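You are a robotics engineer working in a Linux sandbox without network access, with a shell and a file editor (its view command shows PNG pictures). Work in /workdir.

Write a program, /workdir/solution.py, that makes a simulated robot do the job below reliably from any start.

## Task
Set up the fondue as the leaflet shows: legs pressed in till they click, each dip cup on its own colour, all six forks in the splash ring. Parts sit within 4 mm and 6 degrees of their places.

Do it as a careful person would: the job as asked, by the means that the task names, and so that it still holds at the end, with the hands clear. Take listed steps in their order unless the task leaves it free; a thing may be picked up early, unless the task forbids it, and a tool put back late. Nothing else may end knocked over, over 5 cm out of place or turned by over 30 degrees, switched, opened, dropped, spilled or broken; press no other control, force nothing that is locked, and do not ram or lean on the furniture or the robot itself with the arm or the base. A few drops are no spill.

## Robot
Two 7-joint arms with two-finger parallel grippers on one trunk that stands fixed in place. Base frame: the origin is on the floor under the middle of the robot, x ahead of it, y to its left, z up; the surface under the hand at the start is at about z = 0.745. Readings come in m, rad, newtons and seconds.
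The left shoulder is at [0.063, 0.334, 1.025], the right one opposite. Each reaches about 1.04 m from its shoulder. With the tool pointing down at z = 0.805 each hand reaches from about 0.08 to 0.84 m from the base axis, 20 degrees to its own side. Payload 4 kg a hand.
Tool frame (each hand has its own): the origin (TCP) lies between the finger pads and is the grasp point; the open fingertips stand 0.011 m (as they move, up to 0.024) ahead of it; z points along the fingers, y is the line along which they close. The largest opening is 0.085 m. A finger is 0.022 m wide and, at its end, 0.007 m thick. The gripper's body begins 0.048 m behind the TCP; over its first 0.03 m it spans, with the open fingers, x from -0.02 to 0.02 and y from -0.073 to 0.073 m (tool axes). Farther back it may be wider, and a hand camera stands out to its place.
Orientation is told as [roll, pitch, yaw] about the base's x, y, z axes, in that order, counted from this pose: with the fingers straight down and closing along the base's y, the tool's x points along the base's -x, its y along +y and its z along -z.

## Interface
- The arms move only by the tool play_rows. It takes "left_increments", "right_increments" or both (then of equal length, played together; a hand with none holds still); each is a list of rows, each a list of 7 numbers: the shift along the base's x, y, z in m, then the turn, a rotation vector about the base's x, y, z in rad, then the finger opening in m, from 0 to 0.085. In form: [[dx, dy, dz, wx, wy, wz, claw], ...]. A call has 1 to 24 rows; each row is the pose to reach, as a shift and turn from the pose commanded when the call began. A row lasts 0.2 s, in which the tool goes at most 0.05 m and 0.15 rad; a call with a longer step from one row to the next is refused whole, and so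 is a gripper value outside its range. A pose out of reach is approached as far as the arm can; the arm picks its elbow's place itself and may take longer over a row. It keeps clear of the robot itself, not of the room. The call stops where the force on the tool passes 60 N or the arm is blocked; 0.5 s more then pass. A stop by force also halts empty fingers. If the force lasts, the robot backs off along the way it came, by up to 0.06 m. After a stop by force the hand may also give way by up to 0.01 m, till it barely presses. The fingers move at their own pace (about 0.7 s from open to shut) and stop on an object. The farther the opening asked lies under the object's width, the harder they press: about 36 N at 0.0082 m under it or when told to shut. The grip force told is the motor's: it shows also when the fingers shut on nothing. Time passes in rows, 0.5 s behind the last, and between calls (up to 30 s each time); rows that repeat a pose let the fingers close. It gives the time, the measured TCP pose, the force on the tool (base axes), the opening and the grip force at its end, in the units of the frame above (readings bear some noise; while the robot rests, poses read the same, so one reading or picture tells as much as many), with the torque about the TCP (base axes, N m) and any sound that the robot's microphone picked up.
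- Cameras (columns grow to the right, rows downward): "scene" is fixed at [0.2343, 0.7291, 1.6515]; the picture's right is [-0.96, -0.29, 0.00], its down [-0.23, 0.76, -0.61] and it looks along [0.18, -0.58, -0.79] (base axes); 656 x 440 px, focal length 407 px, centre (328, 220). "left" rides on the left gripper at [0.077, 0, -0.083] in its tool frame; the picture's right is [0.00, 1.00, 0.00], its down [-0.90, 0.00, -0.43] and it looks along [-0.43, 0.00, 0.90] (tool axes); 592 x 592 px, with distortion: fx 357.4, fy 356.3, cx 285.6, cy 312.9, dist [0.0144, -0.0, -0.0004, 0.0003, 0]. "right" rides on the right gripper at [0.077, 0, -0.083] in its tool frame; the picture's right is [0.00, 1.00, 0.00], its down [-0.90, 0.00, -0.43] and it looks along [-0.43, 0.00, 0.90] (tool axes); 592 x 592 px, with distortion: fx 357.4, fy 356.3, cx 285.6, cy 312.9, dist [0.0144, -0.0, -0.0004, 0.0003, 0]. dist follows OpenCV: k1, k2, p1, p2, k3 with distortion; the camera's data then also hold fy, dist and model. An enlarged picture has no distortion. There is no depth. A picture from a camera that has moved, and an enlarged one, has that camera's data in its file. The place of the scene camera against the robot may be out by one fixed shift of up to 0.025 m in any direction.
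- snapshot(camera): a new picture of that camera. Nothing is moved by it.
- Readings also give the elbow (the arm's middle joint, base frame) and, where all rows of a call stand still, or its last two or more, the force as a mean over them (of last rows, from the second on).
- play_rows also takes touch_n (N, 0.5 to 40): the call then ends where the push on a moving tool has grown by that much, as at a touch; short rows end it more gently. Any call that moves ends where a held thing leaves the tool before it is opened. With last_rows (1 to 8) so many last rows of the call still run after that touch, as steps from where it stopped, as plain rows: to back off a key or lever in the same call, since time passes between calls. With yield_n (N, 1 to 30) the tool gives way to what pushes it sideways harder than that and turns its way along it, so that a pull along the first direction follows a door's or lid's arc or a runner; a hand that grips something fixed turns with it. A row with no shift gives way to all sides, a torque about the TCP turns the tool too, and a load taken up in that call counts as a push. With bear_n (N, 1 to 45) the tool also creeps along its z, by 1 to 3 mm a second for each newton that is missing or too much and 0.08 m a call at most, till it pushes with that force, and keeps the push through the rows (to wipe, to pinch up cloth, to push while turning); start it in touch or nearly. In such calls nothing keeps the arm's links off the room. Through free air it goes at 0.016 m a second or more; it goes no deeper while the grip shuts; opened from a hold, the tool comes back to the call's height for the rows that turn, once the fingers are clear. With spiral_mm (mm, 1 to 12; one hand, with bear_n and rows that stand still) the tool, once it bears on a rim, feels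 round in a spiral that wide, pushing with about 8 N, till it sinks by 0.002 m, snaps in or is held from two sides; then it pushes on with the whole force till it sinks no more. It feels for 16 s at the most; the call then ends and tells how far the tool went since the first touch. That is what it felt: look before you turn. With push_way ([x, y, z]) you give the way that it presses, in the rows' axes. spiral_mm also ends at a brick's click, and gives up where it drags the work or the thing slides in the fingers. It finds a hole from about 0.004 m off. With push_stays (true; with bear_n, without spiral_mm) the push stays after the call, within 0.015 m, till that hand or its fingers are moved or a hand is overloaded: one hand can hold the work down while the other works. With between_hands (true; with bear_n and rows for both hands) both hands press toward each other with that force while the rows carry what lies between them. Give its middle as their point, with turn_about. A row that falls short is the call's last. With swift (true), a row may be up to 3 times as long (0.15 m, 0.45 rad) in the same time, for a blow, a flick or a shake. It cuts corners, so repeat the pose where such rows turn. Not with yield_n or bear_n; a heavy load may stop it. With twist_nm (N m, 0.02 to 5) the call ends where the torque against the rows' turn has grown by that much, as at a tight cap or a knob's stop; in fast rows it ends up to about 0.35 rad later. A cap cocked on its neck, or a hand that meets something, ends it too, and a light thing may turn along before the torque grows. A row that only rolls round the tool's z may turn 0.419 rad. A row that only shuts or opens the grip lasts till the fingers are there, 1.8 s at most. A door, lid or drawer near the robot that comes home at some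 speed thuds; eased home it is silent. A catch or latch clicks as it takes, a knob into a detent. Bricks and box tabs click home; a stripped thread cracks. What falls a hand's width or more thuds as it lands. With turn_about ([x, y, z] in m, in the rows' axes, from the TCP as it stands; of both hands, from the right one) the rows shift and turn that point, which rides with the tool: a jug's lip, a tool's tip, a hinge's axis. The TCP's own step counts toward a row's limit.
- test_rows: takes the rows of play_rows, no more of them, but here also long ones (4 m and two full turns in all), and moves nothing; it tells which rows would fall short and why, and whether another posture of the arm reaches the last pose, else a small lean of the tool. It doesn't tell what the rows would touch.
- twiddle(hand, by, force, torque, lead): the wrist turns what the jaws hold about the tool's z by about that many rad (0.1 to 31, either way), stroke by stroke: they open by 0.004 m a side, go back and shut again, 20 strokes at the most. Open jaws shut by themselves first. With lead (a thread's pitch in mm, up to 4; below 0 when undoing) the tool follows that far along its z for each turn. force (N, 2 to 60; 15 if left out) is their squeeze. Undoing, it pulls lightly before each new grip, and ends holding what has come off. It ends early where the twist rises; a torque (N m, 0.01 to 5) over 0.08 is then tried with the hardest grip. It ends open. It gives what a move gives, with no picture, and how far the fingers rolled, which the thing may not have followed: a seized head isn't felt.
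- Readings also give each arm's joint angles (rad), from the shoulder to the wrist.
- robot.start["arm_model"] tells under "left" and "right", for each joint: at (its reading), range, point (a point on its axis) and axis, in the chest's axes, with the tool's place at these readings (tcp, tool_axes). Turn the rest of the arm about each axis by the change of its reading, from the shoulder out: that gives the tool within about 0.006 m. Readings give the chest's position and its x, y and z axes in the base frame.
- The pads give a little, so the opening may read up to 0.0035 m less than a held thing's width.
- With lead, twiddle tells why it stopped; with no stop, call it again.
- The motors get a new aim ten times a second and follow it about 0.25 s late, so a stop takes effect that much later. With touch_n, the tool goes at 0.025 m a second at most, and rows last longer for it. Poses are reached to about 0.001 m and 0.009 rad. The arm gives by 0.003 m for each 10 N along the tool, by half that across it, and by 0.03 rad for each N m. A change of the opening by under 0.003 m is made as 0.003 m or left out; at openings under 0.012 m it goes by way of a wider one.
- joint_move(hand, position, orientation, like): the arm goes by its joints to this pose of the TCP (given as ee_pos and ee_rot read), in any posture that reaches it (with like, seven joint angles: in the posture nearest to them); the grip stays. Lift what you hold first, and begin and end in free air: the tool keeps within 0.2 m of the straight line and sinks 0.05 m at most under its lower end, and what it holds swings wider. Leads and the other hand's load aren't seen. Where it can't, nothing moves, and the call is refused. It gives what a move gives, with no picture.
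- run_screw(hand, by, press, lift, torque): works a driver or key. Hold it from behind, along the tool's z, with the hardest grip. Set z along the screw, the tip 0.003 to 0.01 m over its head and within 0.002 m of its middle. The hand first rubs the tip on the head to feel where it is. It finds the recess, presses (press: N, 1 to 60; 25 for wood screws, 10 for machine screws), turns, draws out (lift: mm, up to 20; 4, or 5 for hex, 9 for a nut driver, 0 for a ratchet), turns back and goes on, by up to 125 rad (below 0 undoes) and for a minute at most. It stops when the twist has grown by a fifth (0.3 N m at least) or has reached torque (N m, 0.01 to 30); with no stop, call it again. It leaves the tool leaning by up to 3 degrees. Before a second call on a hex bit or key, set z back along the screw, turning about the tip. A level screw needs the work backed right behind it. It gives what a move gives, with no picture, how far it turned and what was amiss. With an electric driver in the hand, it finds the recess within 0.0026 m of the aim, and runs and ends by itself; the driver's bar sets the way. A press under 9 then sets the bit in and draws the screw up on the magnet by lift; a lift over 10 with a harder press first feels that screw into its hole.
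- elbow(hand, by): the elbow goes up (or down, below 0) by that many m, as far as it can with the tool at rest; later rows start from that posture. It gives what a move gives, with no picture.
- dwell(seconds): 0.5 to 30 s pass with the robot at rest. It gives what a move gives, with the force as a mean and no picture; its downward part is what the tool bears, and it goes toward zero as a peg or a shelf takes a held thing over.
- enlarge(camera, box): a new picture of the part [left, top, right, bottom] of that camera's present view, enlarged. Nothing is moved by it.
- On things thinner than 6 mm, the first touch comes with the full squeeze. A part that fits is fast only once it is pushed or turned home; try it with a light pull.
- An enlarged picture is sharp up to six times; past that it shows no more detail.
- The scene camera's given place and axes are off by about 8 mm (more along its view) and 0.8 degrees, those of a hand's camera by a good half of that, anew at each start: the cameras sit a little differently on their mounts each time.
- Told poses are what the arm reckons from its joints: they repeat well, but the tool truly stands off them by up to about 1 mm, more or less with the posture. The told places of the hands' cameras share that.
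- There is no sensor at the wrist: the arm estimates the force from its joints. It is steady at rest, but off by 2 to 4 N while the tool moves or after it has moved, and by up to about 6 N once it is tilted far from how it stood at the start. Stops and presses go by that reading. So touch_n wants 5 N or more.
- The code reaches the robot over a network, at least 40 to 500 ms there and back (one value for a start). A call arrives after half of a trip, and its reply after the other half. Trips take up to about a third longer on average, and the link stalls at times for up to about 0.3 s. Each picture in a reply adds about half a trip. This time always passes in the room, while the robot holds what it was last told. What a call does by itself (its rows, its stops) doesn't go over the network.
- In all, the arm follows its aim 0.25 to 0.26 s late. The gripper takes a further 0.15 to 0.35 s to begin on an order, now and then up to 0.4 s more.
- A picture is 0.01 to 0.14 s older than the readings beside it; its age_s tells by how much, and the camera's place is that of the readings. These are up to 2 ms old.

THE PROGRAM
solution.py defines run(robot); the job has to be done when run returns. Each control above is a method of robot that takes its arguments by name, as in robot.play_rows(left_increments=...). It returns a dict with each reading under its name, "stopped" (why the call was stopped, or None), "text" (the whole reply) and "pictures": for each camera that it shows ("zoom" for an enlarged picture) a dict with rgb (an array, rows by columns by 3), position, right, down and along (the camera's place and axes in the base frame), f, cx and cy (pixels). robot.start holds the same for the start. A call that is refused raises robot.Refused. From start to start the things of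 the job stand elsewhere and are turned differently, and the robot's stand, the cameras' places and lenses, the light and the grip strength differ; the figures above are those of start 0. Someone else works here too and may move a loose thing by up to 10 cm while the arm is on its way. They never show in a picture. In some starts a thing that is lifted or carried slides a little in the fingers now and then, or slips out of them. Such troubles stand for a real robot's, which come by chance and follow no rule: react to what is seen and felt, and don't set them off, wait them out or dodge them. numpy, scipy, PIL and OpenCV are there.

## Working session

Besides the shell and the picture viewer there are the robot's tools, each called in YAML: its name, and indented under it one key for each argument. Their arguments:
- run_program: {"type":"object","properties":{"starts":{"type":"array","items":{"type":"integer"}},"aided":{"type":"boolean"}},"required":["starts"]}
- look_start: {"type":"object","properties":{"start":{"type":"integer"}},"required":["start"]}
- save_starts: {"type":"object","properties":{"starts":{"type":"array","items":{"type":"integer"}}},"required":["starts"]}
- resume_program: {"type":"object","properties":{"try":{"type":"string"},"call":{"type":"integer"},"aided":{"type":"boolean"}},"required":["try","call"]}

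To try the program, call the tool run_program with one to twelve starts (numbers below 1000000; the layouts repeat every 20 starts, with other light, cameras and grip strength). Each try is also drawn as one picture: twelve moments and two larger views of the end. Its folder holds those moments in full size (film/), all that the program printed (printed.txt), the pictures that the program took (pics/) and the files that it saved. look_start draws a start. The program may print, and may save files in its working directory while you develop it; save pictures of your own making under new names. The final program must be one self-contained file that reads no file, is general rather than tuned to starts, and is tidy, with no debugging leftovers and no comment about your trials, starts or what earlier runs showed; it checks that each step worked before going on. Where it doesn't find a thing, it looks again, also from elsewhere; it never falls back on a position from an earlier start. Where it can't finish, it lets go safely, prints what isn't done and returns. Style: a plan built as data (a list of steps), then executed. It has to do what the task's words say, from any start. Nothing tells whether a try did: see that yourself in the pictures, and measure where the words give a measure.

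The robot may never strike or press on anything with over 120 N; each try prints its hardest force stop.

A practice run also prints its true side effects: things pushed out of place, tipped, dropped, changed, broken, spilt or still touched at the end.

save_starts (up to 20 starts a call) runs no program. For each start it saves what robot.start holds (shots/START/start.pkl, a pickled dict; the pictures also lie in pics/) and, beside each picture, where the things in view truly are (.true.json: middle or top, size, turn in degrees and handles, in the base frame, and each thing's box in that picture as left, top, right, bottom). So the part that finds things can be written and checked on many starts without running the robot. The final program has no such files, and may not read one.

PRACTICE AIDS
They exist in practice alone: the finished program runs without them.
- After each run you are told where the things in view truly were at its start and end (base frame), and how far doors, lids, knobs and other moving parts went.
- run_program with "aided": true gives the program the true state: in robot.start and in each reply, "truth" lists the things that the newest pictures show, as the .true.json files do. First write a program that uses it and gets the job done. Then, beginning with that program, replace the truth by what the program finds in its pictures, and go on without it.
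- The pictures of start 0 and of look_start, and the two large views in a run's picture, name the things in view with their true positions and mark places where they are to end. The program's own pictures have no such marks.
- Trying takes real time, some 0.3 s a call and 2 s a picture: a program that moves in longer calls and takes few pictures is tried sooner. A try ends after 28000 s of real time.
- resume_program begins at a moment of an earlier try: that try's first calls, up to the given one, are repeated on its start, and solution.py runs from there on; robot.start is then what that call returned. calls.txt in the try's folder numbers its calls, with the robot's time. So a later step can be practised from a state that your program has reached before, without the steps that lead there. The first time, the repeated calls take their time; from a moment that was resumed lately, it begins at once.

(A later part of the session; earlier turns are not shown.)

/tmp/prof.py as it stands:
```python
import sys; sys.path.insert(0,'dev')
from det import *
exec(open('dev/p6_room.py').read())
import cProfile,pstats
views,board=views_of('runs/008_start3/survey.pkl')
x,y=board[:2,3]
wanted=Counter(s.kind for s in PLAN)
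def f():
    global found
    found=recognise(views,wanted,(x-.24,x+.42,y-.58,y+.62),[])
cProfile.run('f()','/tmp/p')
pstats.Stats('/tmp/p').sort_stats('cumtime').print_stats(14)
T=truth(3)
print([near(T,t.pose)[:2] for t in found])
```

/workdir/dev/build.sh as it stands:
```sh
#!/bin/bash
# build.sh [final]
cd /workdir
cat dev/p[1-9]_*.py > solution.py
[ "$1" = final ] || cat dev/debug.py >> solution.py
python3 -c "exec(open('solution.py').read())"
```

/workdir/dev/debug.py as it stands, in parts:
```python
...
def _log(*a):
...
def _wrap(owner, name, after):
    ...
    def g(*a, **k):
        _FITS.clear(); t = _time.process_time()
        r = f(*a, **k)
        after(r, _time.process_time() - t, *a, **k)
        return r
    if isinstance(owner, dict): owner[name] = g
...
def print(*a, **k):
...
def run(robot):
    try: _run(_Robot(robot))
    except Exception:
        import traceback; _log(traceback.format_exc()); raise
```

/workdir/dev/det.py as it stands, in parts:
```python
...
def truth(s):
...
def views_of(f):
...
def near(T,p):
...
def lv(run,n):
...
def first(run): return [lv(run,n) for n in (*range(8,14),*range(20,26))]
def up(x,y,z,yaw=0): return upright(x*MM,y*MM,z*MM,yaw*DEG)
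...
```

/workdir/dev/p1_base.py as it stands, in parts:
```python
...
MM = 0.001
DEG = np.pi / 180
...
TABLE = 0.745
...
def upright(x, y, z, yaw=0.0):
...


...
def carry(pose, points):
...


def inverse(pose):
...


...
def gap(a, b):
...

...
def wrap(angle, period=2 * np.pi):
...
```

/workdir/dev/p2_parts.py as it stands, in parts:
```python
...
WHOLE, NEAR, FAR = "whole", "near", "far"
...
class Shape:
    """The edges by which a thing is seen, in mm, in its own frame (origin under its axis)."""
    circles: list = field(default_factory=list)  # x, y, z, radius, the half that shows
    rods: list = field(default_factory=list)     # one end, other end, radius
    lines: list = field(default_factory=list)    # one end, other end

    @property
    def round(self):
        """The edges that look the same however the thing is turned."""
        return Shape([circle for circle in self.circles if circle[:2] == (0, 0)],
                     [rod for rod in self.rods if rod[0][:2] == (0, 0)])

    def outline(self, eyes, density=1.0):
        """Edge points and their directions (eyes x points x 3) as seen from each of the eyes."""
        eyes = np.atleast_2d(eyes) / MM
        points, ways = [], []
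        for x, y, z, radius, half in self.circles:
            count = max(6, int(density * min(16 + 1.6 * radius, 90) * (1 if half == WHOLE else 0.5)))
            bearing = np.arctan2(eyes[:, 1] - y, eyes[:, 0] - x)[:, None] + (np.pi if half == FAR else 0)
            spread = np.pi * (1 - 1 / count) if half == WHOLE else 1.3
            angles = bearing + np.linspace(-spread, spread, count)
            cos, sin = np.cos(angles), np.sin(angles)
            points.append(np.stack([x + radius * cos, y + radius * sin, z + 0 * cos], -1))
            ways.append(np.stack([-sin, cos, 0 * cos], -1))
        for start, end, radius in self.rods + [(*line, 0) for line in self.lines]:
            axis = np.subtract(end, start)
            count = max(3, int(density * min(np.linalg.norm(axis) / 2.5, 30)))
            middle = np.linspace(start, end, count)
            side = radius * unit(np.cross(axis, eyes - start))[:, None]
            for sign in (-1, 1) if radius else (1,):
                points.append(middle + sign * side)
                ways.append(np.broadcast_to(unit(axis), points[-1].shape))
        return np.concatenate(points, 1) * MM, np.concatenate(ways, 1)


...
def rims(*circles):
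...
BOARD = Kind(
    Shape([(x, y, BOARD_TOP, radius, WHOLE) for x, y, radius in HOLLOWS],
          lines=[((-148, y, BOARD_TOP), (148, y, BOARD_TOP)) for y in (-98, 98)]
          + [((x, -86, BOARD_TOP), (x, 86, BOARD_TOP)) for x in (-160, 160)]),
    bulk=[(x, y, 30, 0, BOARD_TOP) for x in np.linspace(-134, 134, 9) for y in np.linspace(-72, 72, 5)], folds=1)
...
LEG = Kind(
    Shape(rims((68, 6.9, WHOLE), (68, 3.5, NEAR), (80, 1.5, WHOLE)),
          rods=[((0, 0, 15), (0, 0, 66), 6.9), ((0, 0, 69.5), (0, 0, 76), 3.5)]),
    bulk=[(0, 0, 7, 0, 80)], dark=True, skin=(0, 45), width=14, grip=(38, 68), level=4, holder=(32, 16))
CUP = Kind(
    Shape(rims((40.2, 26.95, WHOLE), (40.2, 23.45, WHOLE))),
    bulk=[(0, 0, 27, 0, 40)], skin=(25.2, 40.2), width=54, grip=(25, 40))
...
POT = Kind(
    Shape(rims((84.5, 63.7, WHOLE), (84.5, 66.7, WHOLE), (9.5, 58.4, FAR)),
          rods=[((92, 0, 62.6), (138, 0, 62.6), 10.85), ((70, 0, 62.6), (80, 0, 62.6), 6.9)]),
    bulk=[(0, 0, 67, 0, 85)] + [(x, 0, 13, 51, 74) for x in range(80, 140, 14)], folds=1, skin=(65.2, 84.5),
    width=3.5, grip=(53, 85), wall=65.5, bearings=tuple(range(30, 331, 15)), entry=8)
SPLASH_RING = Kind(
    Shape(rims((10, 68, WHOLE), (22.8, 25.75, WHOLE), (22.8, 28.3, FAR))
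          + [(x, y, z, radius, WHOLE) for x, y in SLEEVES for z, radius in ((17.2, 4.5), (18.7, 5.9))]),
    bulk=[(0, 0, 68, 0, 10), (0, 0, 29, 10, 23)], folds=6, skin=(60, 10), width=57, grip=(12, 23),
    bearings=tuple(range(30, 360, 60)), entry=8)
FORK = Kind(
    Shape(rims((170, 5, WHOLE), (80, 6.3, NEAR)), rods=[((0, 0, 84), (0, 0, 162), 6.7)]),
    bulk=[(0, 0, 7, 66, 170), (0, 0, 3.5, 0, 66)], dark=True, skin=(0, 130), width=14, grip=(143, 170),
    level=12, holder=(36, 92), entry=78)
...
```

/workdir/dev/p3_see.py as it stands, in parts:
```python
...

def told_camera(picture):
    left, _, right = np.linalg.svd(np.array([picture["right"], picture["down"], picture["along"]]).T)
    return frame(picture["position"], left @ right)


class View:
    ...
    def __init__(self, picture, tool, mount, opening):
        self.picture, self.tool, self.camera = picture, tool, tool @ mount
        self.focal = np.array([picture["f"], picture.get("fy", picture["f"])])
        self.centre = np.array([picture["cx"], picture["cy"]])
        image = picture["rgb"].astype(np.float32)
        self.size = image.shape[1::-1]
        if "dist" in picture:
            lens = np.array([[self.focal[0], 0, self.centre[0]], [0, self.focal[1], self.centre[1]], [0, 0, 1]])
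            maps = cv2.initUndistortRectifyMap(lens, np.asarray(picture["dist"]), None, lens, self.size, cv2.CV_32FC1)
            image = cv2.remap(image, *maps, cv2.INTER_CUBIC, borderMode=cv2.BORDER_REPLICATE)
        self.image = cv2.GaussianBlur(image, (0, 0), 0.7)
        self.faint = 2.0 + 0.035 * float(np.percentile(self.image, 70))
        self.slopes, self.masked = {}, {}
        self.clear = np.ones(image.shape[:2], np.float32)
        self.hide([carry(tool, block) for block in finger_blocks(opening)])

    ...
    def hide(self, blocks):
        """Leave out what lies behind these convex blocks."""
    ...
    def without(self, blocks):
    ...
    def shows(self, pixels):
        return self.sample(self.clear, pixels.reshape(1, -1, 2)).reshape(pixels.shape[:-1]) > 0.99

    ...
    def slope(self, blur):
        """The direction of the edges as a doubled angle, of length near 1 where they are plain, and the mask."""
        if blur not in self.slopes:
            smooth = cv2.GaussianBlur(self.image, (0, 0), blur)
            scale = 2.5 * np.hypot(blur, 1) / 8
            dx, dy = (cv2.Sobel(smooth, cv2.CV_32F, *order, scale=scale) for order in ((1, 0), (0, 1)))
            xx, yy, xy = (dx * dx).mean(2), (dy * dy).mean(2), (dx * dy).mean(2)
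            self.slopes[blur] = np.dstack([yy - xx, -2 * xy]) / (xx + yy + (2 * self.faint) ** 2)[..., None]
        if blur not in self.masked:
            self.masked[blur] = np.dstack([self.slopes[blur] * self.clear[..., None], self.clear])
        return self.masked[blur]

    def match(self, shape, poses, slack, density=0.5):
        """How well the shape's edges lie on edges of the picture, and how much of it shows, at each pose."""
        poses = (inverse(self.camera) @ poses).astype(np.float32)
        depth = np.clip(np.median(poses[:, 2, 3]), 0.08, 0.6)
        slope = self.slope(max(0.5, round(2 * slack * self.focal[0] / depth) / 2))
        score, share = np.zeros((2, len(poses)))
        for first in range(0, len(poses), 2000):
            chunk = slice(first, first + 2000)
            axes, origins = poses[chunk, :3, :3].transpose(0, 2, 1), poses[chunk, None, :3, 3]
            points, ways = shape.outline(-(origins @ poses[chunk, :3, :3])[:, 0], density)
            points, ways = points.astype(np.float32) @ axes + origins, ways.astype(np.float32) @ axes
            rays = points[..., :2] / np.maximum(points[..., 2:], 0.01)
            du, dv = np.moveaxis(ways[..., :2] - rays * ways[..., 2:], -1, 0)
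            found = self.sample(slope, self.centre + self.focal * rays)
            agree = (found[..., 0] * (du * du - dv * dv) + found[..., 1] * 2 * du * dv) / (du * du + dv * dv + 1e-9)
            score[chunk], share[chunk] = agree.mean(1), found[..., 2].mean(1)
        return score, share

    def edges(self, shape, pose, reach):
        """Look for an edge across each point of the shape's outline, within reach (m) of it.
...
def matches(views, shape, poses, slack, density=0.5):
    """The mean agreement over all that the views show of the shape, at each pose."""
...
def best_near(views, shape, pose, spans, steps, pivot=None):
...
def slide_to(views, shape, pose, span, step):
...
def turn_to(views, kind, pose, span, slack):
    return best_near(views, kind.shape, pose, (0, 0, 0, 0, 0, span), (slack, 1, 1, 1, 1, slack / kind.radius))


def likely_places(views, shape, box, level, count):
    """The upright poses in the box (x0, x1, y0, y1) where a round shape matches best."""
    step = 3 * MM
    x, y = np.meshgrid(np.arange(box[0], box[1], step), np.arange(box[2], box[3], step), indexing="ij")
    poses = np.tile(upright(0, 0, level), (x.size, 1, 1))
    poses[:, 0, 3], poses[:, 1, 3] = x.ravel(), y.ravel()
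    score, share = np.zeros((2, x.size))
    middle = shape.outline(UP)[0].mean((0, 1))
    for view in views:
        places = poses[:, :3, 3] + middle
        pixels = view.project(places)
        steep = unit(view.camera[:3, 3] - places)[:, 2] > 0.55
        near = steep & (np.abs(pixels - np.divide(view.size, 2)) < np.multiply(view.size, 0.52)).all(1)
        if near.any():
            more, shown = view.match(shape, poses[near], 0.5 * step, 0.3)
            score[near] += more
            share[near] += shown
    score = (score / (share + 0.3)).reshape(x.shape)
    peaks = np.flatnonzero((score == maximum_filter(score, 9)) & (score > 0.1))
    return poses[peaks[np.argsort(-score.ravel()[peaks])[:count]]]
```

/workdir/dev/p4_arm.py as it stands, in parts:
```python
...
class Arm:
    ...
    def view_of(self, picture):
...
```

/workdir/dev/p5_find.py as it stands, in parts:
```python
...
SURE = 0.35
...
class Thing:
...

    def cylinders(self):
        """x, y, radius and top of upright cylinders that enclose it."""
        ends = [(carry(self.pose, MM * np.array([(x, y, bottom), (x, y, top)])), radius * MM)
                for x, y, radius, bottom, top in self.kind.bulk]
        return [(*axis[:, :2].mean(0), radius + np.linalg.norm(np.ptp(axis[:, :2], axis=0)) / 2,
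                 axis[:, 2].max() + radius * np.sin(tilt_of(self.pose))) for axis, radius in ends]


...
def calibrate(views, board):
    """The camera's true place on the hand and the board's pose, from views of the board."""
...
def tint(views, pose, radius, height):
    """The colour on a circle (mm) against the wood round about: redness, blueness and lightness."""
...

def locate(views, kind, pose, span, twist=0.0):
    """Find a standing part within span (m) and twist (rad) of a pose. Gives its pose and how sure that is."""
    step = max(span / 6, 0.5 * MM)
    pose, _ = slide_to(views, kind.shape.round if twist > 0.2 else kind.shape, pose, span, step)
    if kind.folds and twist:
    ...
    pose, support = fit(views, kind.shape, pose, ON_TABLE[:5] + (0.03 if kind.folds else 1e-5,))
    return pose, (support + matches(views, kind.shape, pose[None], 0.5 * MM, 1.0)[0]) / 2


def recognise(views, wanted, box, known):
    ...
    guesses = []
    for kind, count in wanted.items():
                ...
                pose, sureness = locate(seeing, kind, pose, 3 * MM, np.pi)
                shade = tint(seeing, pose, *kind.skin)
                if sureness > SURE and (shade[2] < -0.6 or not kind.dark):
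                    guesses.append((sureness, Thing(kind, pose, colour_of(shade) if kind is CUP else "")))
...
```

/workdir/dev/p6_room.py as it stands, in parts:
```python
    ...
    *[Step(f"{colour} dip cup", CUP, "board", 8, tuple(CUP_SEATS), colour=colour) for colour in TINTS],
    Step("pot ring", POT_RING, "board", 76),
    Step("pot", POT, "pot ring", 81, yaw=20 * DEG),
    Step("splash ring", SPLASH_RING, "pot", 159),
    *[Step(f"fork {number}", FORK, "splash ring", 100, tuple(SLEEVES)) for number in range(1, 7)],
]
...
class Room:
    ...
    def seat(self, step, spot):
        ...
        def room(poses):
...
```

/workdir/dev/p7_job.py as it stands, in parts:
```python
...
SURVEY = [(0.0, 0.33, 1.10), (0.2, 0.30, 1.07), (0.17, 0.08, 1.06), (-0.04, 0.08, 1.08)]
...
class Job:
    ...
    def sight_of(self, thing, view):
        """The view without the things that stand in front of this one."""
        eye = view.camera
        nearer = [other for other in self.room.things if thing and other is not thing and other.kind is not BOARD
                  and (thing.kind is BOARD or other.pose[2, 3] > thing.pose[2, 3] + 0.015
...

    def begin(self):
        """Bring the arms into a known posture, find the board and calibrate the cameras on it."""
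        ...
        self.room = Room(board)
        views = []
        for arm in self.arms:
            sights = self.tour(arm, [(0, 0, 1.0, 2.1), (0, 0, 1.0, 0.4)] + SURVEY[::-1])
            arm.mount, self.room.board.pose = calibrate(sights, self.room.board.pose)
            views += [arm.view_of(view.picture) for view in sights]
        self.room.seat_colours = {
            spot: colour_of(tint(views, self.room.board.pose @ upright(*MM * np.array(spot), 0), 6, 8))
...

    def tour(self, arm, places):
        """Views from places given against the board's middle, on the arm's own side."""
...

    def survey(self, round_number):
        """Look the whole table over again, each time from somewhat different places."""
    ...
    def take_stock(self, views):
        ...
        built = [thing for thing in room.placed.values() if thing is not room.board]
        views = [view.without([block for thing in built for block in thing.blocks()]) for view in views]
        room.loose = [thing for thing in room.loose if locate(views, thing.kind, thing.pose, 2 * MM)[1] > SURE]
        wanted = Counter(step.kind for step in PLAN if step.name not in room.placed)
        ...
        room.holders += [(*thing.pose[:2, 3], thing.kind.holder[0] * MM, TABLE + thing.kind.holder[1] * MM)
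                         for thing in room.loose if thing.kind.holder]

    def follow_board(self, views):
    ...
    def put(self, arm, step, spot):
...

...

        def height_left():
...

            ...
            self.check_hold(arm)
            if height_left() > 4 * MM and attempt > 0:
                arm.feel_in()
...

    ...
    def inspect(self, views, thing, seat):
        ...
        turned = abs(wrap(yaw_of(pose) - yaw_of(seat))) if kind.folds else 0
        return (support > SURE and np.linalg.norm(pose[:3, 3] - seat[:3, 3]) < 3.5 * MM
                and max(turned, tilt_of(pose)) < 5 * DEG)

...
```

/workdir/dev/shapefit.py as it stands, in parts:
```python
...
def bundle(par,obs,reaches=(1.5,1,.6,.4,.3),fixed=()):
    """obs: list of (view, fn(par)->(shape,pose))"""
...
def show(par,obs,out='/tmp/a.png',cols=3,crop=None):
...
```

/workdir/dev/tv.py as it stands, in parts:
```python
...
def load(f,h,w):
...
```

View /tmp/a.png

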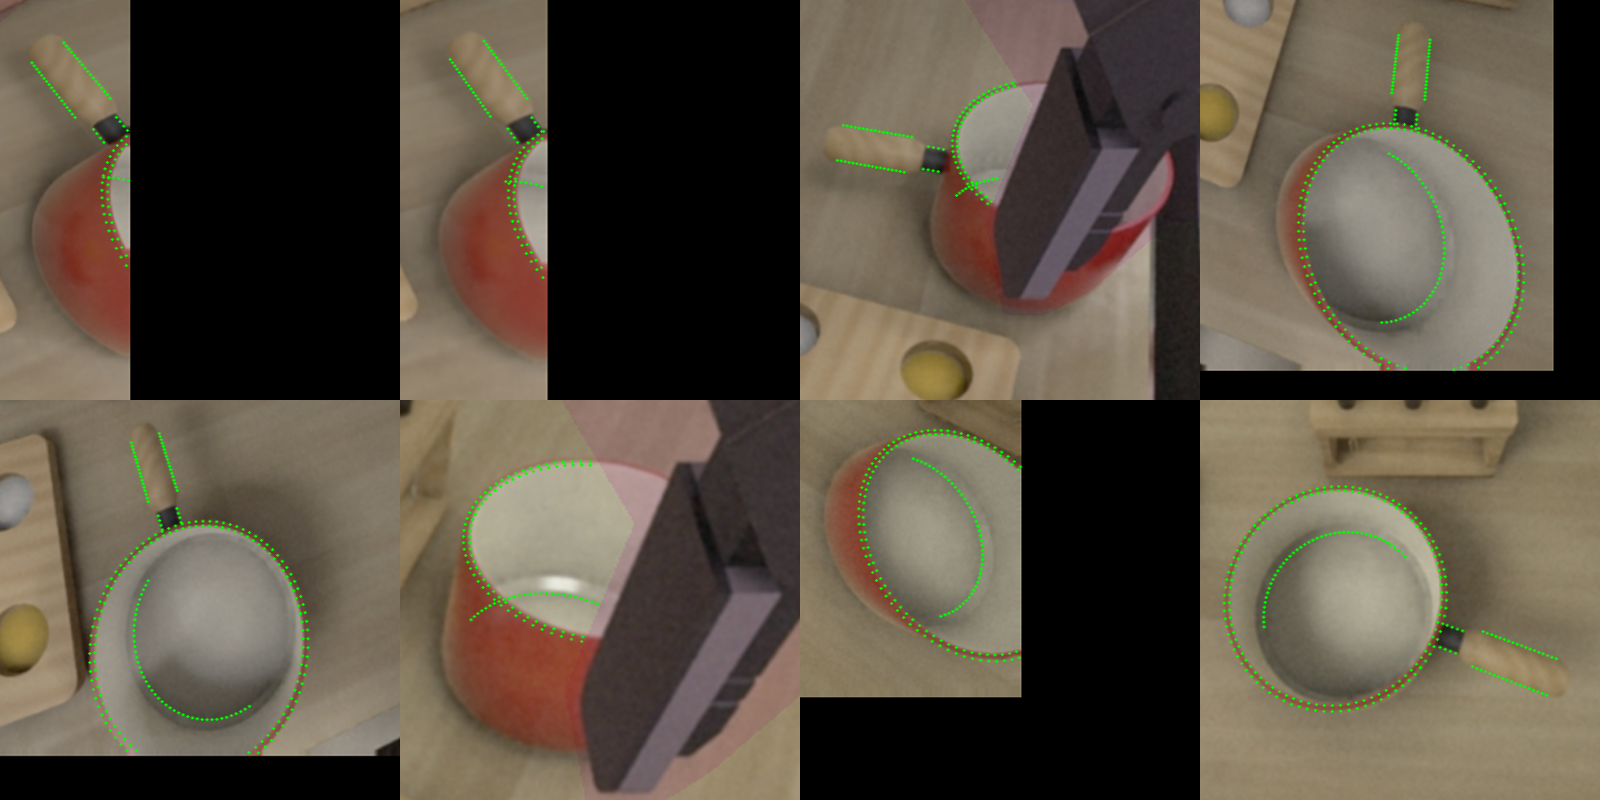

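```bash
cd /workdir && cat > /tmp/h.py <<'E'
import sys; sys.path.insert(0,'dev')
from det import *
sets=[(first(f'010_start{s}'),s) for s in (0,1,3,9)]+[(views_of(f'runs/008_start{s}/survey.pkl')[0],s) for s in (1,3,9,12)]
neck=[((68,0,62.6),(81,0,62.6),7.2)]; hd=[((92,0,62.6),(138,0,62.6),10.85)]
end=[((82,-5,68.5),(82,5,68.5))]
S={'old':Shape(rods=POT.shape.rods),'neck':Shape(rods=neck,lines=end),'all':Shape(rods=neck*3+hd,lines=end*3)}
for V,s in sets:
    t=[t for t in truth(s) if t['name']=='fondue pot'][0]
    p=upright(*t['centre'][:2],TABLE,t['yaw']*DEG)@upright(-.04,0,0)
    V=[v for v in V if v.match(POT.shape,p[None],MM)[1][0]>.3]
    p,_=slide_to(V,POT.shape.round,p,.003,.0005)
    A=np.arange(0,360,.5); P=np.array([p@upright(0,0,0,a*DEG) for a in A]); far=abs(wrap(A,360))>12
    out=[]
    for n,sh in S.items():
        m=matches(V,sh,P,MM,1.0); out.append(f'{n}: {m[~far].max():.2f}@{wrap(A[~far][m[~far].argmax()],360):.1f} vs {m[far].max():.2f}')
    print(s,len(V),' | '.join(out))
E
python3 /tmp/h.py
cat > /tmp/b.py <<'E'
import sys; sys.path.insert(0,'dev')
from shapefit import *
obs=[];par=dict(ri=63.7,ro=66.7,rf=60,zf=9,zh=62.6,rn=7,rh=10.85,xe=82)
def sh(p): return Shape(rims((84.5,p['ri'],WHOLE),(84.5,p['ro'],WHOLE)),rods=[((92,0,p['zh']),(138,0,p['zh']),p['rh']),((71,0,p['zh']),(80,0,p['zh']),p['rn'])],lines=[((p['xe'],-3,p['zh']+7),(p['xe'],3,p['zh']+7))])
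import re
for i,s in enumerate((1,3,9)):
    L=open(f'runs/010_start{s}/log.txt').read()
    m=re.search(r'locate POT sure.*?\] dyaw \S+ \[(.*?)\] yaw (\S+) tilt \S+ \[(\d+)\]',L); x,y,z=map(float,m[1].split()); n=int(m[3])
    par.update({f'x{i}':x,f'y{i}':y,f'a{i}':float(m[2])})
    for k in (n,24,25): obs.append((lv(f'010_start{s}',k),lambda p,i=i:(sh(p),up(p[f'x{i}'],p[f'y{i}'],745,p[f'a{i}']))))
obs=[o for o in obs if len(o[0].edges(*o[1](par),.001)[0])>40]
par=bundle(par,obs,reaches=(1.5,1,.6,.4),fixed=('rf','zf'))
show(par,obs[:6])
E
python3 /tmp/b.py
```

```text
0 5 old: 0.41@0.0 vs 0.15 | neck: 0.57@0.0 vs 0.06 | all: 0.48@0.0 vs 0.10
1 3 old: 0.37@-0.5 vs 0.06 | neck: 0.51@0.0 vs 0.00 | all: 0.42@-0.5 vs 0.03
3 3 old: 0.42@-0.5 vs 0.06 | neck: 0.59@-0.5 vs 0.00 | all: 0.49@-0.5 vs 0.03
9 4 old: 0.44@0.0 vs 0.09 | neck: 0.24@0.5 vs -0.01 | all: 0.35@0.0 vs 0.06
1 4 old: 0.33@-0.5 vs 0.03 | neck: 0.39@-0.5 vs 0.02 | all: 0.38@-0.5 vs 0.05
3 4 old: 0.45@-0.5 vs 0.06 | neck: 0.35@0.0 vs 0.00 | all: 0.40@-0.5 vs 0.03
9 5 old: 0.30@0.0 vs 0.04 | neck: 0.18@0.5 vs -0.03 | all: 0.25@0.0 vs -0.04
12 5 old: 0.55@0.5 vs 0.14 | neck: 0.61@1.0 vs 0.16 | all: 0.58@0.5 vs 0.13
n 1102 med 0.27 ri=63.65±0.04 ro=66.47±0.04 zh=63.38±0.09 rn=6.80±0.03 rh=10.97±0.04 xe=81.91±0.05 x0=366.76±0.06 y0=-147.65±0.05 a0=-108.47±0.05 x1=411.89±0.07 y1=-261.46±0.05 a1=-117.31±0.06 x2=419.40±0.06 y2=-236.61±0.05 a2=-96.06±0.04
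```

View /tmp/a.png

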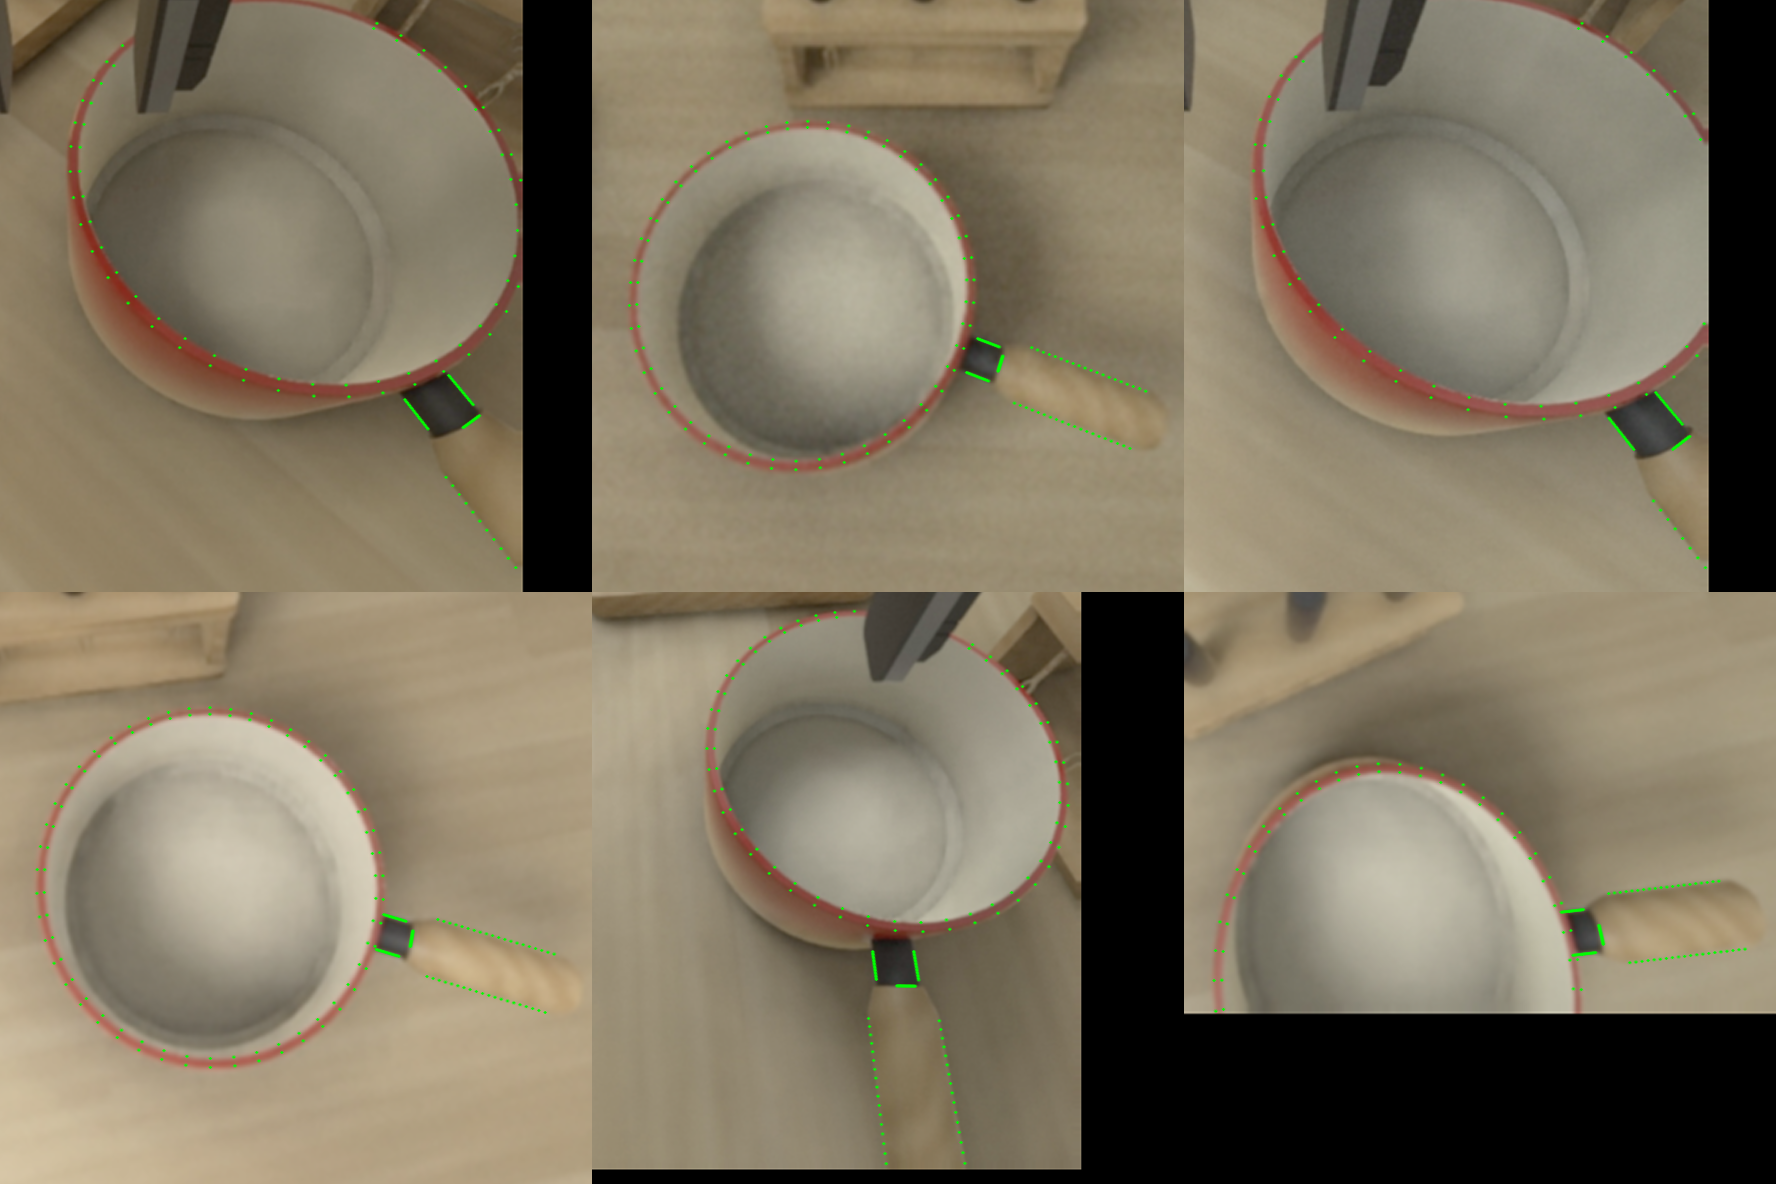

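```bash
cd /workdir && grep STOCK runs/010_start1/log.txt | sed -n 3p | cut -c1-200; cat > /tmp/h.py <<'E'
import sys; sys.path.insert(0,'dev')
from det import *
for run,k,p,rng in (('010_start1',CUP,up(638,73.4,745),range(26,60)),('010_start9',SPLASH_RING,up(580.1,456.3,745,-2),range(26,63))):
    o=[]
    for n in rng:
        v=lv(run,n); m,s=v.match(k.shape,p[None],1.2*MM)
        if s[0]>.4: o.append(f'{n}:{m[0]/s[0]:.2f}')
    print(run,o)
E
python3 /tmp/h.py; cat runs/010_start1/calls.txt | sed -n 52,58p | cut -c1-200
```

```text
 362.3 c188 STOCK 1.8s 60 67 FOR(545,-235) CUPg(617,167) FOR(543,-190) POT(366,609) FOR(495,-237) FOR(541,-145) FOR(493,-192) SPL(597,547) POT(366,-148) FOR(491,-147) CUPy(564,67)
010_start1 ['31:0.87', '34:0.79', '35:0.88', '36:0.92', '37:0.87', '53:0.87', '55:0.55', '59:0.13']
010_start9 ['36:0.76', '40:0.80', '62:-0.04']
52 124.2 s snapshot
53 127.2 s play_rows
54 129.4 s play_rows
55 131.0 s play_rows
56 131.8 s play_rows
57 133.4 s play_rows
58 142.1 s joint_move
```

```bash
cd /workdir && python3 - <<'E'
s=open('dev/p2_parts.py').read()
s=s.replace('''    def outline(self''','''    @property
    def marks(self):
        """The edges that tell how the thing is turned."""
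        return Shape([circle for circle in self.circles if circle[:2] != (0, 0)],
                     [rod for rod in self.rods if rod[0][:2] != (0, 0)], self.lines)

    def outline(self''')
s=s.replace('''    Shape(rims((84.5, 63.7, WHOLE), (84.5, 66.7, WHOLE), (9.5, 58.4, FAR)),
          rods=[((92, 0, 62.6), (138, 0, 62.6), 10.85), ((70, 0, 62.6), (80, 0, 62.6), 6.9)]),''','''    Shape(rims((84.5, 63.7, WHOLE), (84.5, 66.5, WHOLE)),
          rods=[((92, 0, 63.4), (138, 0, 63.4), 10.9)] + 3 * [((70, 0, 63.4), (81, 0, 63.4), 6.9)],
          lines=2 * [((82, -4, 70), (82, 4, 70))]),''')
open('dev/p2_parts.py','w').write(s)
s=open('dev/p3_see.py').read()
s=s.replace("return best_near(views, kind.shape, pose, (0, 0, 0, 0, 0, span)","return best_near(views, kind.shape.marks, pose, (0, 0, 0, 0, 0, span)")
open('dev/p3_see.py','w').write(s)
s=open('dev/p5_find.py').read()
s=s.replace('''    def cylinders(self):''','''    def blocks_before(self, points, eye):
        """Those of its blocks that stand between the eye and some of the points."""
        x, y, z = carry(inverse(self.pose), np.linspace(points, eye, 100)).transpose(2, 0, 1) / MM
        return [block for block, (cx, cy, radius, bottom, top) in zip(self.blocks(), self.kind.bulk)
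                if ((np.hypot(x - cx, y - cy) < radius - 1.5) & (bottom + 1.5 < z) & (z < top - 1.5)).any()]

    def cylinders(self):''')
s=s.replace('''    return pose, (support + matches(views, kind.shape, pose[None], 0.5 * MM, 1.0)[0]) / 2
''','''    return pose, sureness_of(views, kind, pose, support)
''')
s=s.replace('''def locate(views''','''def sureness_of(views, kind, pose, support):
    """From 0 to 1: how plainly the views show the part at this pose, and turned this way."""
    whole = (support + matches(views, kind.shape, pose[None], 0.5 * MM, 1.0)[0]) / 2
    return min(whole, 2 * matches(views, kind.shape.marks, pose[None], MM, 1.0)[0]) if kind.folds else whole


def locate(views''')
open('dev/p5_find.py','w').write(s)
s=open('dev/p6_room.py').read()
s=s.replace('"board", 76)','"board", 76.7)').replace('"pot", 159)','"pot", 159.7)').replace('"splash ring", 100,','"splash ring", 99,')
open('dev/p6_room.py','w').write(s)
s=open('dev/p7_job.py').read()
a=s.index('        eye = view.camera\n'); b=s.index('    def begin')
s=s[:a]+'''        eye = view.camera[:3, 3]
        blocks = [carry(view.tool, block) for block in self.load.blocks()] if self.load else []
        if thing:
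            points = carry(thing.pose, thing.kind.shape.outline(carry(inverse(thing.pose), eye), 0.4)[0][0])
            blocks += [block for other in self.room.things if other is not thing and other.kind is not BOARD
                       for block in other.blocks_before(points, eye)]
        return view.without(blocks)

'''+s[b:]
s=s.replace('''        return (support > SURE and np.linalg.norm(pose[:3, 3] - seat[:3, 3]) < 3.5 * MM
''','''        off = np.linalg.norm(carry(pose - seat, (0, 0, kind.top / 2)))
        return (sureness_of(views, kind, pose, support) > SURE and off < 3.5 * MM
''')
open('dev/p7_job.py','w').write(s)
E
cat > /tmp/h.py <<'E'
import sys; sys.path.insert(0,'dev')
from det import *
exec(open('dev/p6_room.py').read())
sets=[(lambda s=s:first(f'010_start{s}'),s) for s in (0,1,3,9)]+[(lambda s=s:views_of(f'runs/008_start{s}/survey.pkl')[0],s) for s in (1,12)]
for V,s in sets:
    V=V(); T=truth(s); x,y=[t for t in T if t['name']=='fondue board'][0]['centre'][:2]
    for kind,n in ((FORK,6),(LEG,3),(POT,1)):
        o=[]
        for pose in likely_places(V,kind.shape.round,(x-.24,x+.42,y-.58,y+.62),TABLE+kind.level*MM,n+8):
            seeing=[v for v in V if v.match(kind.shape,pose[None],MM)[1][0]>.3]
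            if seeing:
                pose,sure=locate(seeing,kind,pose,3*MM,np.pi); sh=tint(seeing,pose,*kind.skin)
                if sure>.25: o.append(f'{sure:.2f}/{sh[2]:.1f}/{len(seeing)}'+('*' if near(T,pose)[1]<3 else ''))
        print(s,*o)
E
python3 /tmp/h.py
```

```text
0 0.84/-1.2/5* 0.74/-1.2/5* 0.56/-1.3/5* 0.78/-1.3/2* 0.73/-1.2/3* 0.73/-1.3/5* 0.45/-1.1/1 0.26/-0.9/2 0.41/-1.6/1 0.39/0.2/1 0.29/0.0/1
0 0.75/-1.4/5 0.76/-1.4/5 0.67/-1.4/5 0.44/-1.4/1 0.34/-0.8/2 0.34/-0.7/2 0.36/-0.8/1 0.26/-0.1/2
0 0.58/-0.6/5
1 0.76/-1.1/2* 0.82/-1.2/2* 0.70/-1.1/3* 0.78/-1.2/2* 0.72/-1.3/4* 0.67/-0.8/1 0.58/-1.1/4* 0.39/-0.8/1 0.37/-0.9/1 0.43/-0.0/1 0.40/-0.7/2 0.35/-1.4/1 0.39/-0.5/2 0.39/-0.7/1
1 0.73/-1.4/8 0.74/-1.4/9 0.71/-1.4/7 0.27/0.3/5 0.49/-1.4/1 0.26/-0.6/2 0.40/-0.0/1 0.36/-1.1/1
1 0.70/-0.6/5 0.26/0.4/3
3 0.81/-1.1/5* 0.82/-1.1/5* 0.78/-1.2/4* 0.73/-1.1/3* 0.75/-1.1/2* 0.81/-1.1/2* 0.46/-0.7/1 0.37/0.0/1 0.38/-0.3/1 0.34/-0.7/1 0.44/0.0/1 0.27/-0.5/2
3 0.73/-1.4/6 0.72/-1.3/6 0.72/-1.3/7 0.44/-1.2/1 0.28/-0.5/2
3 0.73/-0.4/4
9 0.65/-1.0/3* 0.68/-1.2/5* 0.77/-1.2/2* 0.76/-1.3/4* 0.61/-1.0/5* 0.62/-1.2/4* 0.39/-0.6/2 0.50/-1.0/1 0.36/-0.0/1 0.29/0.1/5 0.25/0.0/1 0.33/-0.8/1 0.38/0.1/1 0.43/-1.0/1
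9 0.67/-1.4/7 0.65/-1.4/6 0.61/-1.4/6 0.45/-1.2/1 0.31/-1.1/3 0.38/-0.9/1 0.28/-1.3/1 0.26/-0.5/2
9 0.60/-0.5/5
1 0.80/-1.4/6* 0.82/-1.4/6* 0.81/-1.3/5* 0.80/-1.2/4* 0.70/-1.2/4* 0.72/-1.3/4* 0.37/-0.8/1 0.26/-1.3/3 0.34/-0.7/2 0.42/-0.1/1 0.40/-1.5/1 0.39/0.0/1
1 0.72/-1.4/6 0.68/-1.5/4 0.71/-1.4/8 0.28/0.3/4 0.26/-1.3/1 0.26/-0.5/2
1 0.67/-0.4/6
12 0.85/-1.2/4* 0.88/-1.2/2* 0.87/-1.2/2* 0.83/-1.2/4* 0.81/-1.1/3* 0.74/-1.3/2* 0.55/-1.2/2 0.35/-0.7/2 0.40/-0.6/2 0.55/0.3/1 0.38/-0.6/2 0.40/-0.7/2 0.42/0.3/1 0.28/0.0/2
12 0.61/-1.3/4 0.61/-1.3/5 0.63/-1.3/4 0.31/-0.6/2
12 0.69/-0.5/5
```

```bash
cd /workdir && python3 - <<'E'
s=open('dev/p5_find.py').read()
s=s.replace('''                shade = tint(seeing, pose, *kind.skin)
''','''                sureness *= 1 if len(seeing) > 1 else 0.65
                shade = tint(seeing, pose, *kind.skin)
''')
open('dev/p5_find.py','w').write(s)
s=open('dev/p7_job.py').read()
s=s.replace('''                         for thing in room.loose if thing.kind.holder]''','''                         for thing in room.loose if thing.kind.holder
                         and any(other.kind is thing.kind and 0.04 < gap(other.pose, thing.pose) < 0.055 for other in room.loose)]''')
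s=s.replace("if height_left() > 4 * MM and attempt > 0:","if height_left() > 4 * MM and attempt > 1 and kind is not FORK:")
open('dev/p7_job.py','w').write(s)
E
dev/build.sh
```

```text
(no output)
```

run_program:
  starts: [0,2,4,5,6,7,8,12]

```text
start 0: the simulator could not run this start; take another

start 2: the simulator could not run this start; take another

start 4: the simulator could not run this start; take another

start 5: the simulator could not run this start; take another

start 6: the simulator could not run this start; take another

start 7: the simulator could not run this start; take another

start 8: the simulator could not run this start; take another

start 12: the simulator could not run this start; take another
```

```bash
cd /workdir; ls -la runs | tail -15; df -h . /tmp; du -sh runs; free -m; ps aux --sort=-%mem | head -5 | cut -c1-200
```

```text
drwxr-xr-x  4 agent agent 4096 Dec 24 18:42 008_start3
drwxr-xr-x  4 agent agent 4096 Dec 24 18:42 008_start9
drwxr-xr-x  5 agent agent 4096 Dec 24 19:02 009_start3
drwxr-xr-x  5 agent agent 4096 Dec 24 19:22 010_start0
drwxr-xr-x  5 agent agent 4096 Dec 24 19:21 010_start1
drwxr-xr-x  5 agent agent 4096 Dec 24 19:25 010_start3
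drwxr-xr-x  5 agent agent 4096 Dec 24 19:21 010_start9
drwxr-xr-x  5 agent agent 4096 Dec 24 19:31 011_start0
drwxr-xr-x  5 agent agent 4096 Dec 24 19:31 011_start12
drwxr-xr-x  5 agent agent 4096 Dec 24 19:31 011_start2
drwxr-xr-x  5 agent agent 4096 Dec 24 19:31 011_start4
drwxr-xr-x  5 agent agent 4096 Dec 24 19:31 011_start5
drwxr-xr-x  5 agent agent 4096 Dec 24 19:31 011_start6
drwxr-xr-x  5 agent agent 4096 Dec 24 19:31 011_start7
drwxr-xr-x  5 agent agent 4096 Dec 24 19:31 011_start8
Filesystem      Size  Used Avail Use% Mounted on
/dev/vda        252G  2.1G   80G   3% /
/dev/vda        252G  2.1G   80G   3% /
599M	runs
               total        used        free      shared  buff/cache   available
Mem:            3984         362        3616          13         225        3622
Swap:              0           0           0
USER       PID %CPU %MEM    VSZ   RSS TTY      STAT START   TIME COMMAND
root         1  0.4  0.3  66284 14016 ?        S<Ll 17:51   0:26 /process_api --firecracker-init --addr 0.0.0.0:2024 --max-ws-buffer-size 32768 --block-local-connections --log-vsock-port 5002 --contro
agent     7550  0.0  0.1   7112  4240 ?        R    19:41   0:00 ps aux --sort=-%mem
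agent     7552  0.0  0.0   7696  3424 ?        S    19:41   0:00 cut -c1-200
```

```bash
cd /workdir && ls -la runs/011_start0 runs/011_start12 | head -30; tail -5 runs/011_start*/log.txt 2>/dev/null | cut -c1-200 | head -30
```

```text
runs/011_start0:
total 3436
drwxr-xr-x  5 agent agent   4096 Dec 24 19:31 .
drwxr-xr-x 25 agent agent   4096 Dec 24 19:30 ..
drwxr-xr-x  2 agent agent   4096 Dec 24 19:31 .link
-rw-r--r--  1 agent agent   2060 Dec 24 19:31 log.txt
drwxr-xr-x  2 agent agent   4096 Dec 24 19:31 pics
-rw-r--r--  1 agent agent      0 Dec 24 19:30 printed.txt
-rw-r--r--  1 agent agent  63255 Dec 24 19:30 solution.py
drwxr-xr-x  2 agent agent   4096 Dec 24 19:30 v
-rw-r--r--  1 agent agent 134622 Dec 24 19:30 v001.pkl
-rw-r--r--  1 agent agent 122305 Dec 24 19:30 v002.pkl
-rw-r--r--  1 agent agent 123783 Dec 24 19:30 v003.pkl
-rw-r--r--  1 agent agent 135227 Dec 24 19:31 v004.pkl
-rw-r--r--  1 agent agent 127761 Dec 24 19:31 v005.pkl
-rw-r--r--  1 agent agent 129773 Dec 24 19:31 v006.pkl
-rw-r--r--  1 agent agent 136258 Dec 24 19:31 v007.pkl
-rw-r--r--  1 agent agent 122305 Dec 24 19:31 v008.pkl
-rw-r--r--  1 agent agent 123783 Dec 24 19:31 v009.pkl
-rw-r--r--  1 agent agent 135227 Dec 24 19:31 v010.pkl
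-rw-r--r--  1 agent agent 127761 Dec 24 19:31 v011.pkl
-rw-r--r--  1 agent agent 129773 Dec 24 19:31 v012.pkl
-rw-r--r--  1 agent agent 136258 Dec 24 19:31 v013.pkl
-rw-r--r--  1 agent agent 140348 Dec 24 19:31 v014.pkl
-rw-r--r--  1 agent agent 144236 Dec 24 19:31 v015.pkl
-rw-r--r--  1 agent agent 150688 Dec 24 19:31 v016.pkl
-rw-r--r--  1 agent agent 144790 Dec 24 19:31 v017.pkl
-rw-r--r--  1 agent agent 128250 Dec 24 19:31 v018.pkl
-rw-r--r--  1 agent agent 133525 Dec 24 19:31 v019.pkl
-rw-r--r--  1 agent agent 140348 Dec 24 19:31 v020.pkl
```

```bash
cd /workdir && for s in 0 2 4 12; do tail -n1 runs/011_start$s/log.txt | cut -c1-120; done; dmesg 2>/dev/null | tail -3; cat >> /tmp/prof.py <<'E'
import resource; print('peak MB',resource.getrusage(resource.RUSAGE_SELF).ru_maxrss/1e3,[sorted(v.slopes) for v in views[:4]])
E
python3 /tmp/prof.py | tail -1
```

```text
  53.6 c31 leaflet [690.7  87.8 745. ] yaw -0.6 tilt 0.0 0.84 1.1s
  67.1 c31 leaflet [740.2  78.5 745. ] yaw 1.1 tilt 0.0 0.91 53.8s
  62.3 c31 leaflet [732.9  80.4 745. ] yaw 0.0 tilt 0.0 0.81 1.1s
  54.4 c31 leaflet [830.2 137.7 745. ] yaw 0.0 tilt 0.0 0.89 1.0s
peak MB 525.62 [[0.5, 1.0, 1.5, 2.0], [0.5, 1.0, 1.5, 2.0, 2.5], [0.5, 1.0, 1.5], [0.5, 1.0]]
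```

```bash
cd /workdir && rm -rf runs/011_* && python3 - <<'E'
s=open('dev/p3_see.py').read()
s=s.replace("        self.slopes, self.masked = {}, {}\n","")
s=s.replace("        self.masked = {}\n","        self.slopes = {}\n")
s=s.replace('''            self.slopes[blur] = np.dstack([yy - xx, -2 * xy]) / (xx + yy + (2 * self.faint) ** 2)[..., None]
        if blur not in self.masked:
            self.masked[blur] = np.dstack([self.slopes[blur] * self.clear[..., None], self.clear])
        return self.masked[blur]
''','''            weight = self.clear / (xx + yy + (2 * self.faint) ** 2)
            self.slopes[blur] = (FULL * np.dstack([(yy - xx) * weight, -2 * xy * weight, self.clear])).astype(np.int16)
        return self.slopes[blur]
''')
s=s.replace('''"""The direction of the edges as a doubled angle, of length near 1 where they are plain, and the mask."""''','''"""The edges' direction as a doubled angle, near FULL in length where they are plain, and the mask."""''')
s=s.replace("return score, share\n\n    def edges","return score / FULL, share / FULL\n\n    def edges")
s=s.replace("def told_camera","FULL = 10000\n\n\ndef told_camera")
s=s.replace("self.clear = np.ones(image.shape[:2], np.float32)","self.clear = np.ones(image.shape[:2], np.uint8)")
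s=s.replace("reshape(pixels.shape[:-1]) > 0.99","reshape(pixels.shape[:-1]) > 0")
s=s.replace("slope = self.slope(max(0.5, round(2 * slack * self.focal[0] / depth) / 2))","slope = self.slope(2 ** (np.clip(round(1.5 * np.log2(slack * self.focal[0] / depth)), -1, 6) / 1.5))")
open('dev/p3_see.py','w').write(s)
s=open('dev/p7_job.py').read()
s=s.replace('''        views = []
        for arm in self.arms:
            sights = self.tour(arm, [(0, 0, 1.0, 2.1), (0, 0, 1.0, 0.4)] + SURVEY[::-1])
            arm.mount, self.room.board.pose = calibrate(sights, self.room.board.pose)
            views += [arm.view_of(view.picture) for view in sights]
''','''        views = self.calibrated_views(self.arms[0]) + self.calibrated_views(self.arms[1])
''')
s=s.replace('''    def tour(self''','''    def calibrated_views(self, arm):
        views = self.tour(arm, [(0, 0, 1.0, 2.1), (0, 0, 1.0, 0.4)] + SURVEY[::-1])
        arm.mount, self.room.board.pose = calibrate(views, self.room.board.pose)
        return [arm.view_of(view.picture) for view in views]

    def tour(self''')
s=s.replace('''        views = [view.without([block for thing in built for block in thing.blocks()]) for view in views]
''','''        for view in views:
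            view.hide([block for thing in built for block in thing.blocks()])
''')
open('dev/p7_job.py','w').write(s)
s=open('dev/debug.py').read()
s=s.replace("        after(r, _time.process_time() - t, *a, **k)\n","        after(r, _time.process_time() - t, *a, **k); _FITS.clear()\n")
s=s.replace("        import traceback; _log(traceback.format_exc()); raise","        import traceback; _log(traceback.format_exc()); raise\n    import resource; _log('peak MB', resource.getrusage(resource.RUSAGE_SELF).ru_maxrss // 1000, 'cpu', round(_time.process_time()))")
open('dev/debug.py','w').write(s)
E
python3 /tmp/prof.py | tail -2 | cut -c1-600; python3 /tmp/prof.py | grep seconds; dev/build.sh
```

```text
[('yellow dip c', 0), ('blue dip cup', 1), ('burner cup', 0), ('fondue fork', 1), ('fondue fork', 1), ('fondue fork', 1), ('green dip cu', 1), ('fondue fork', 1), ('pot ring', 13), ('flame regula', 0), ('fondue fork', 1), ('fondue fork', 1), ('blue dip cup', 124), ('blue dip cup', 113), ('white dip cu', 1), ('flame regula', 109), ('splash ring', 1), ('fondue pot', 39)]
peak MB 291.784 [[np.float64(0.6299605249474366), np.float64(1.0), np.float64(1.5874010519681994)], [np.float64(0.6299605249474366), np.float64(1.0), np.float64(1.5874010519681994), np.float64(2.5198420997897464)], [np.float64(0.6299605249474366), np.float64(1.0), np.float64(1.5874010519681994)], [np.float64(0.6299605249474366), np.float64(1.0)]]
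         2947248 function calls (2947240 primitive calls) in 18.988 seconds
```

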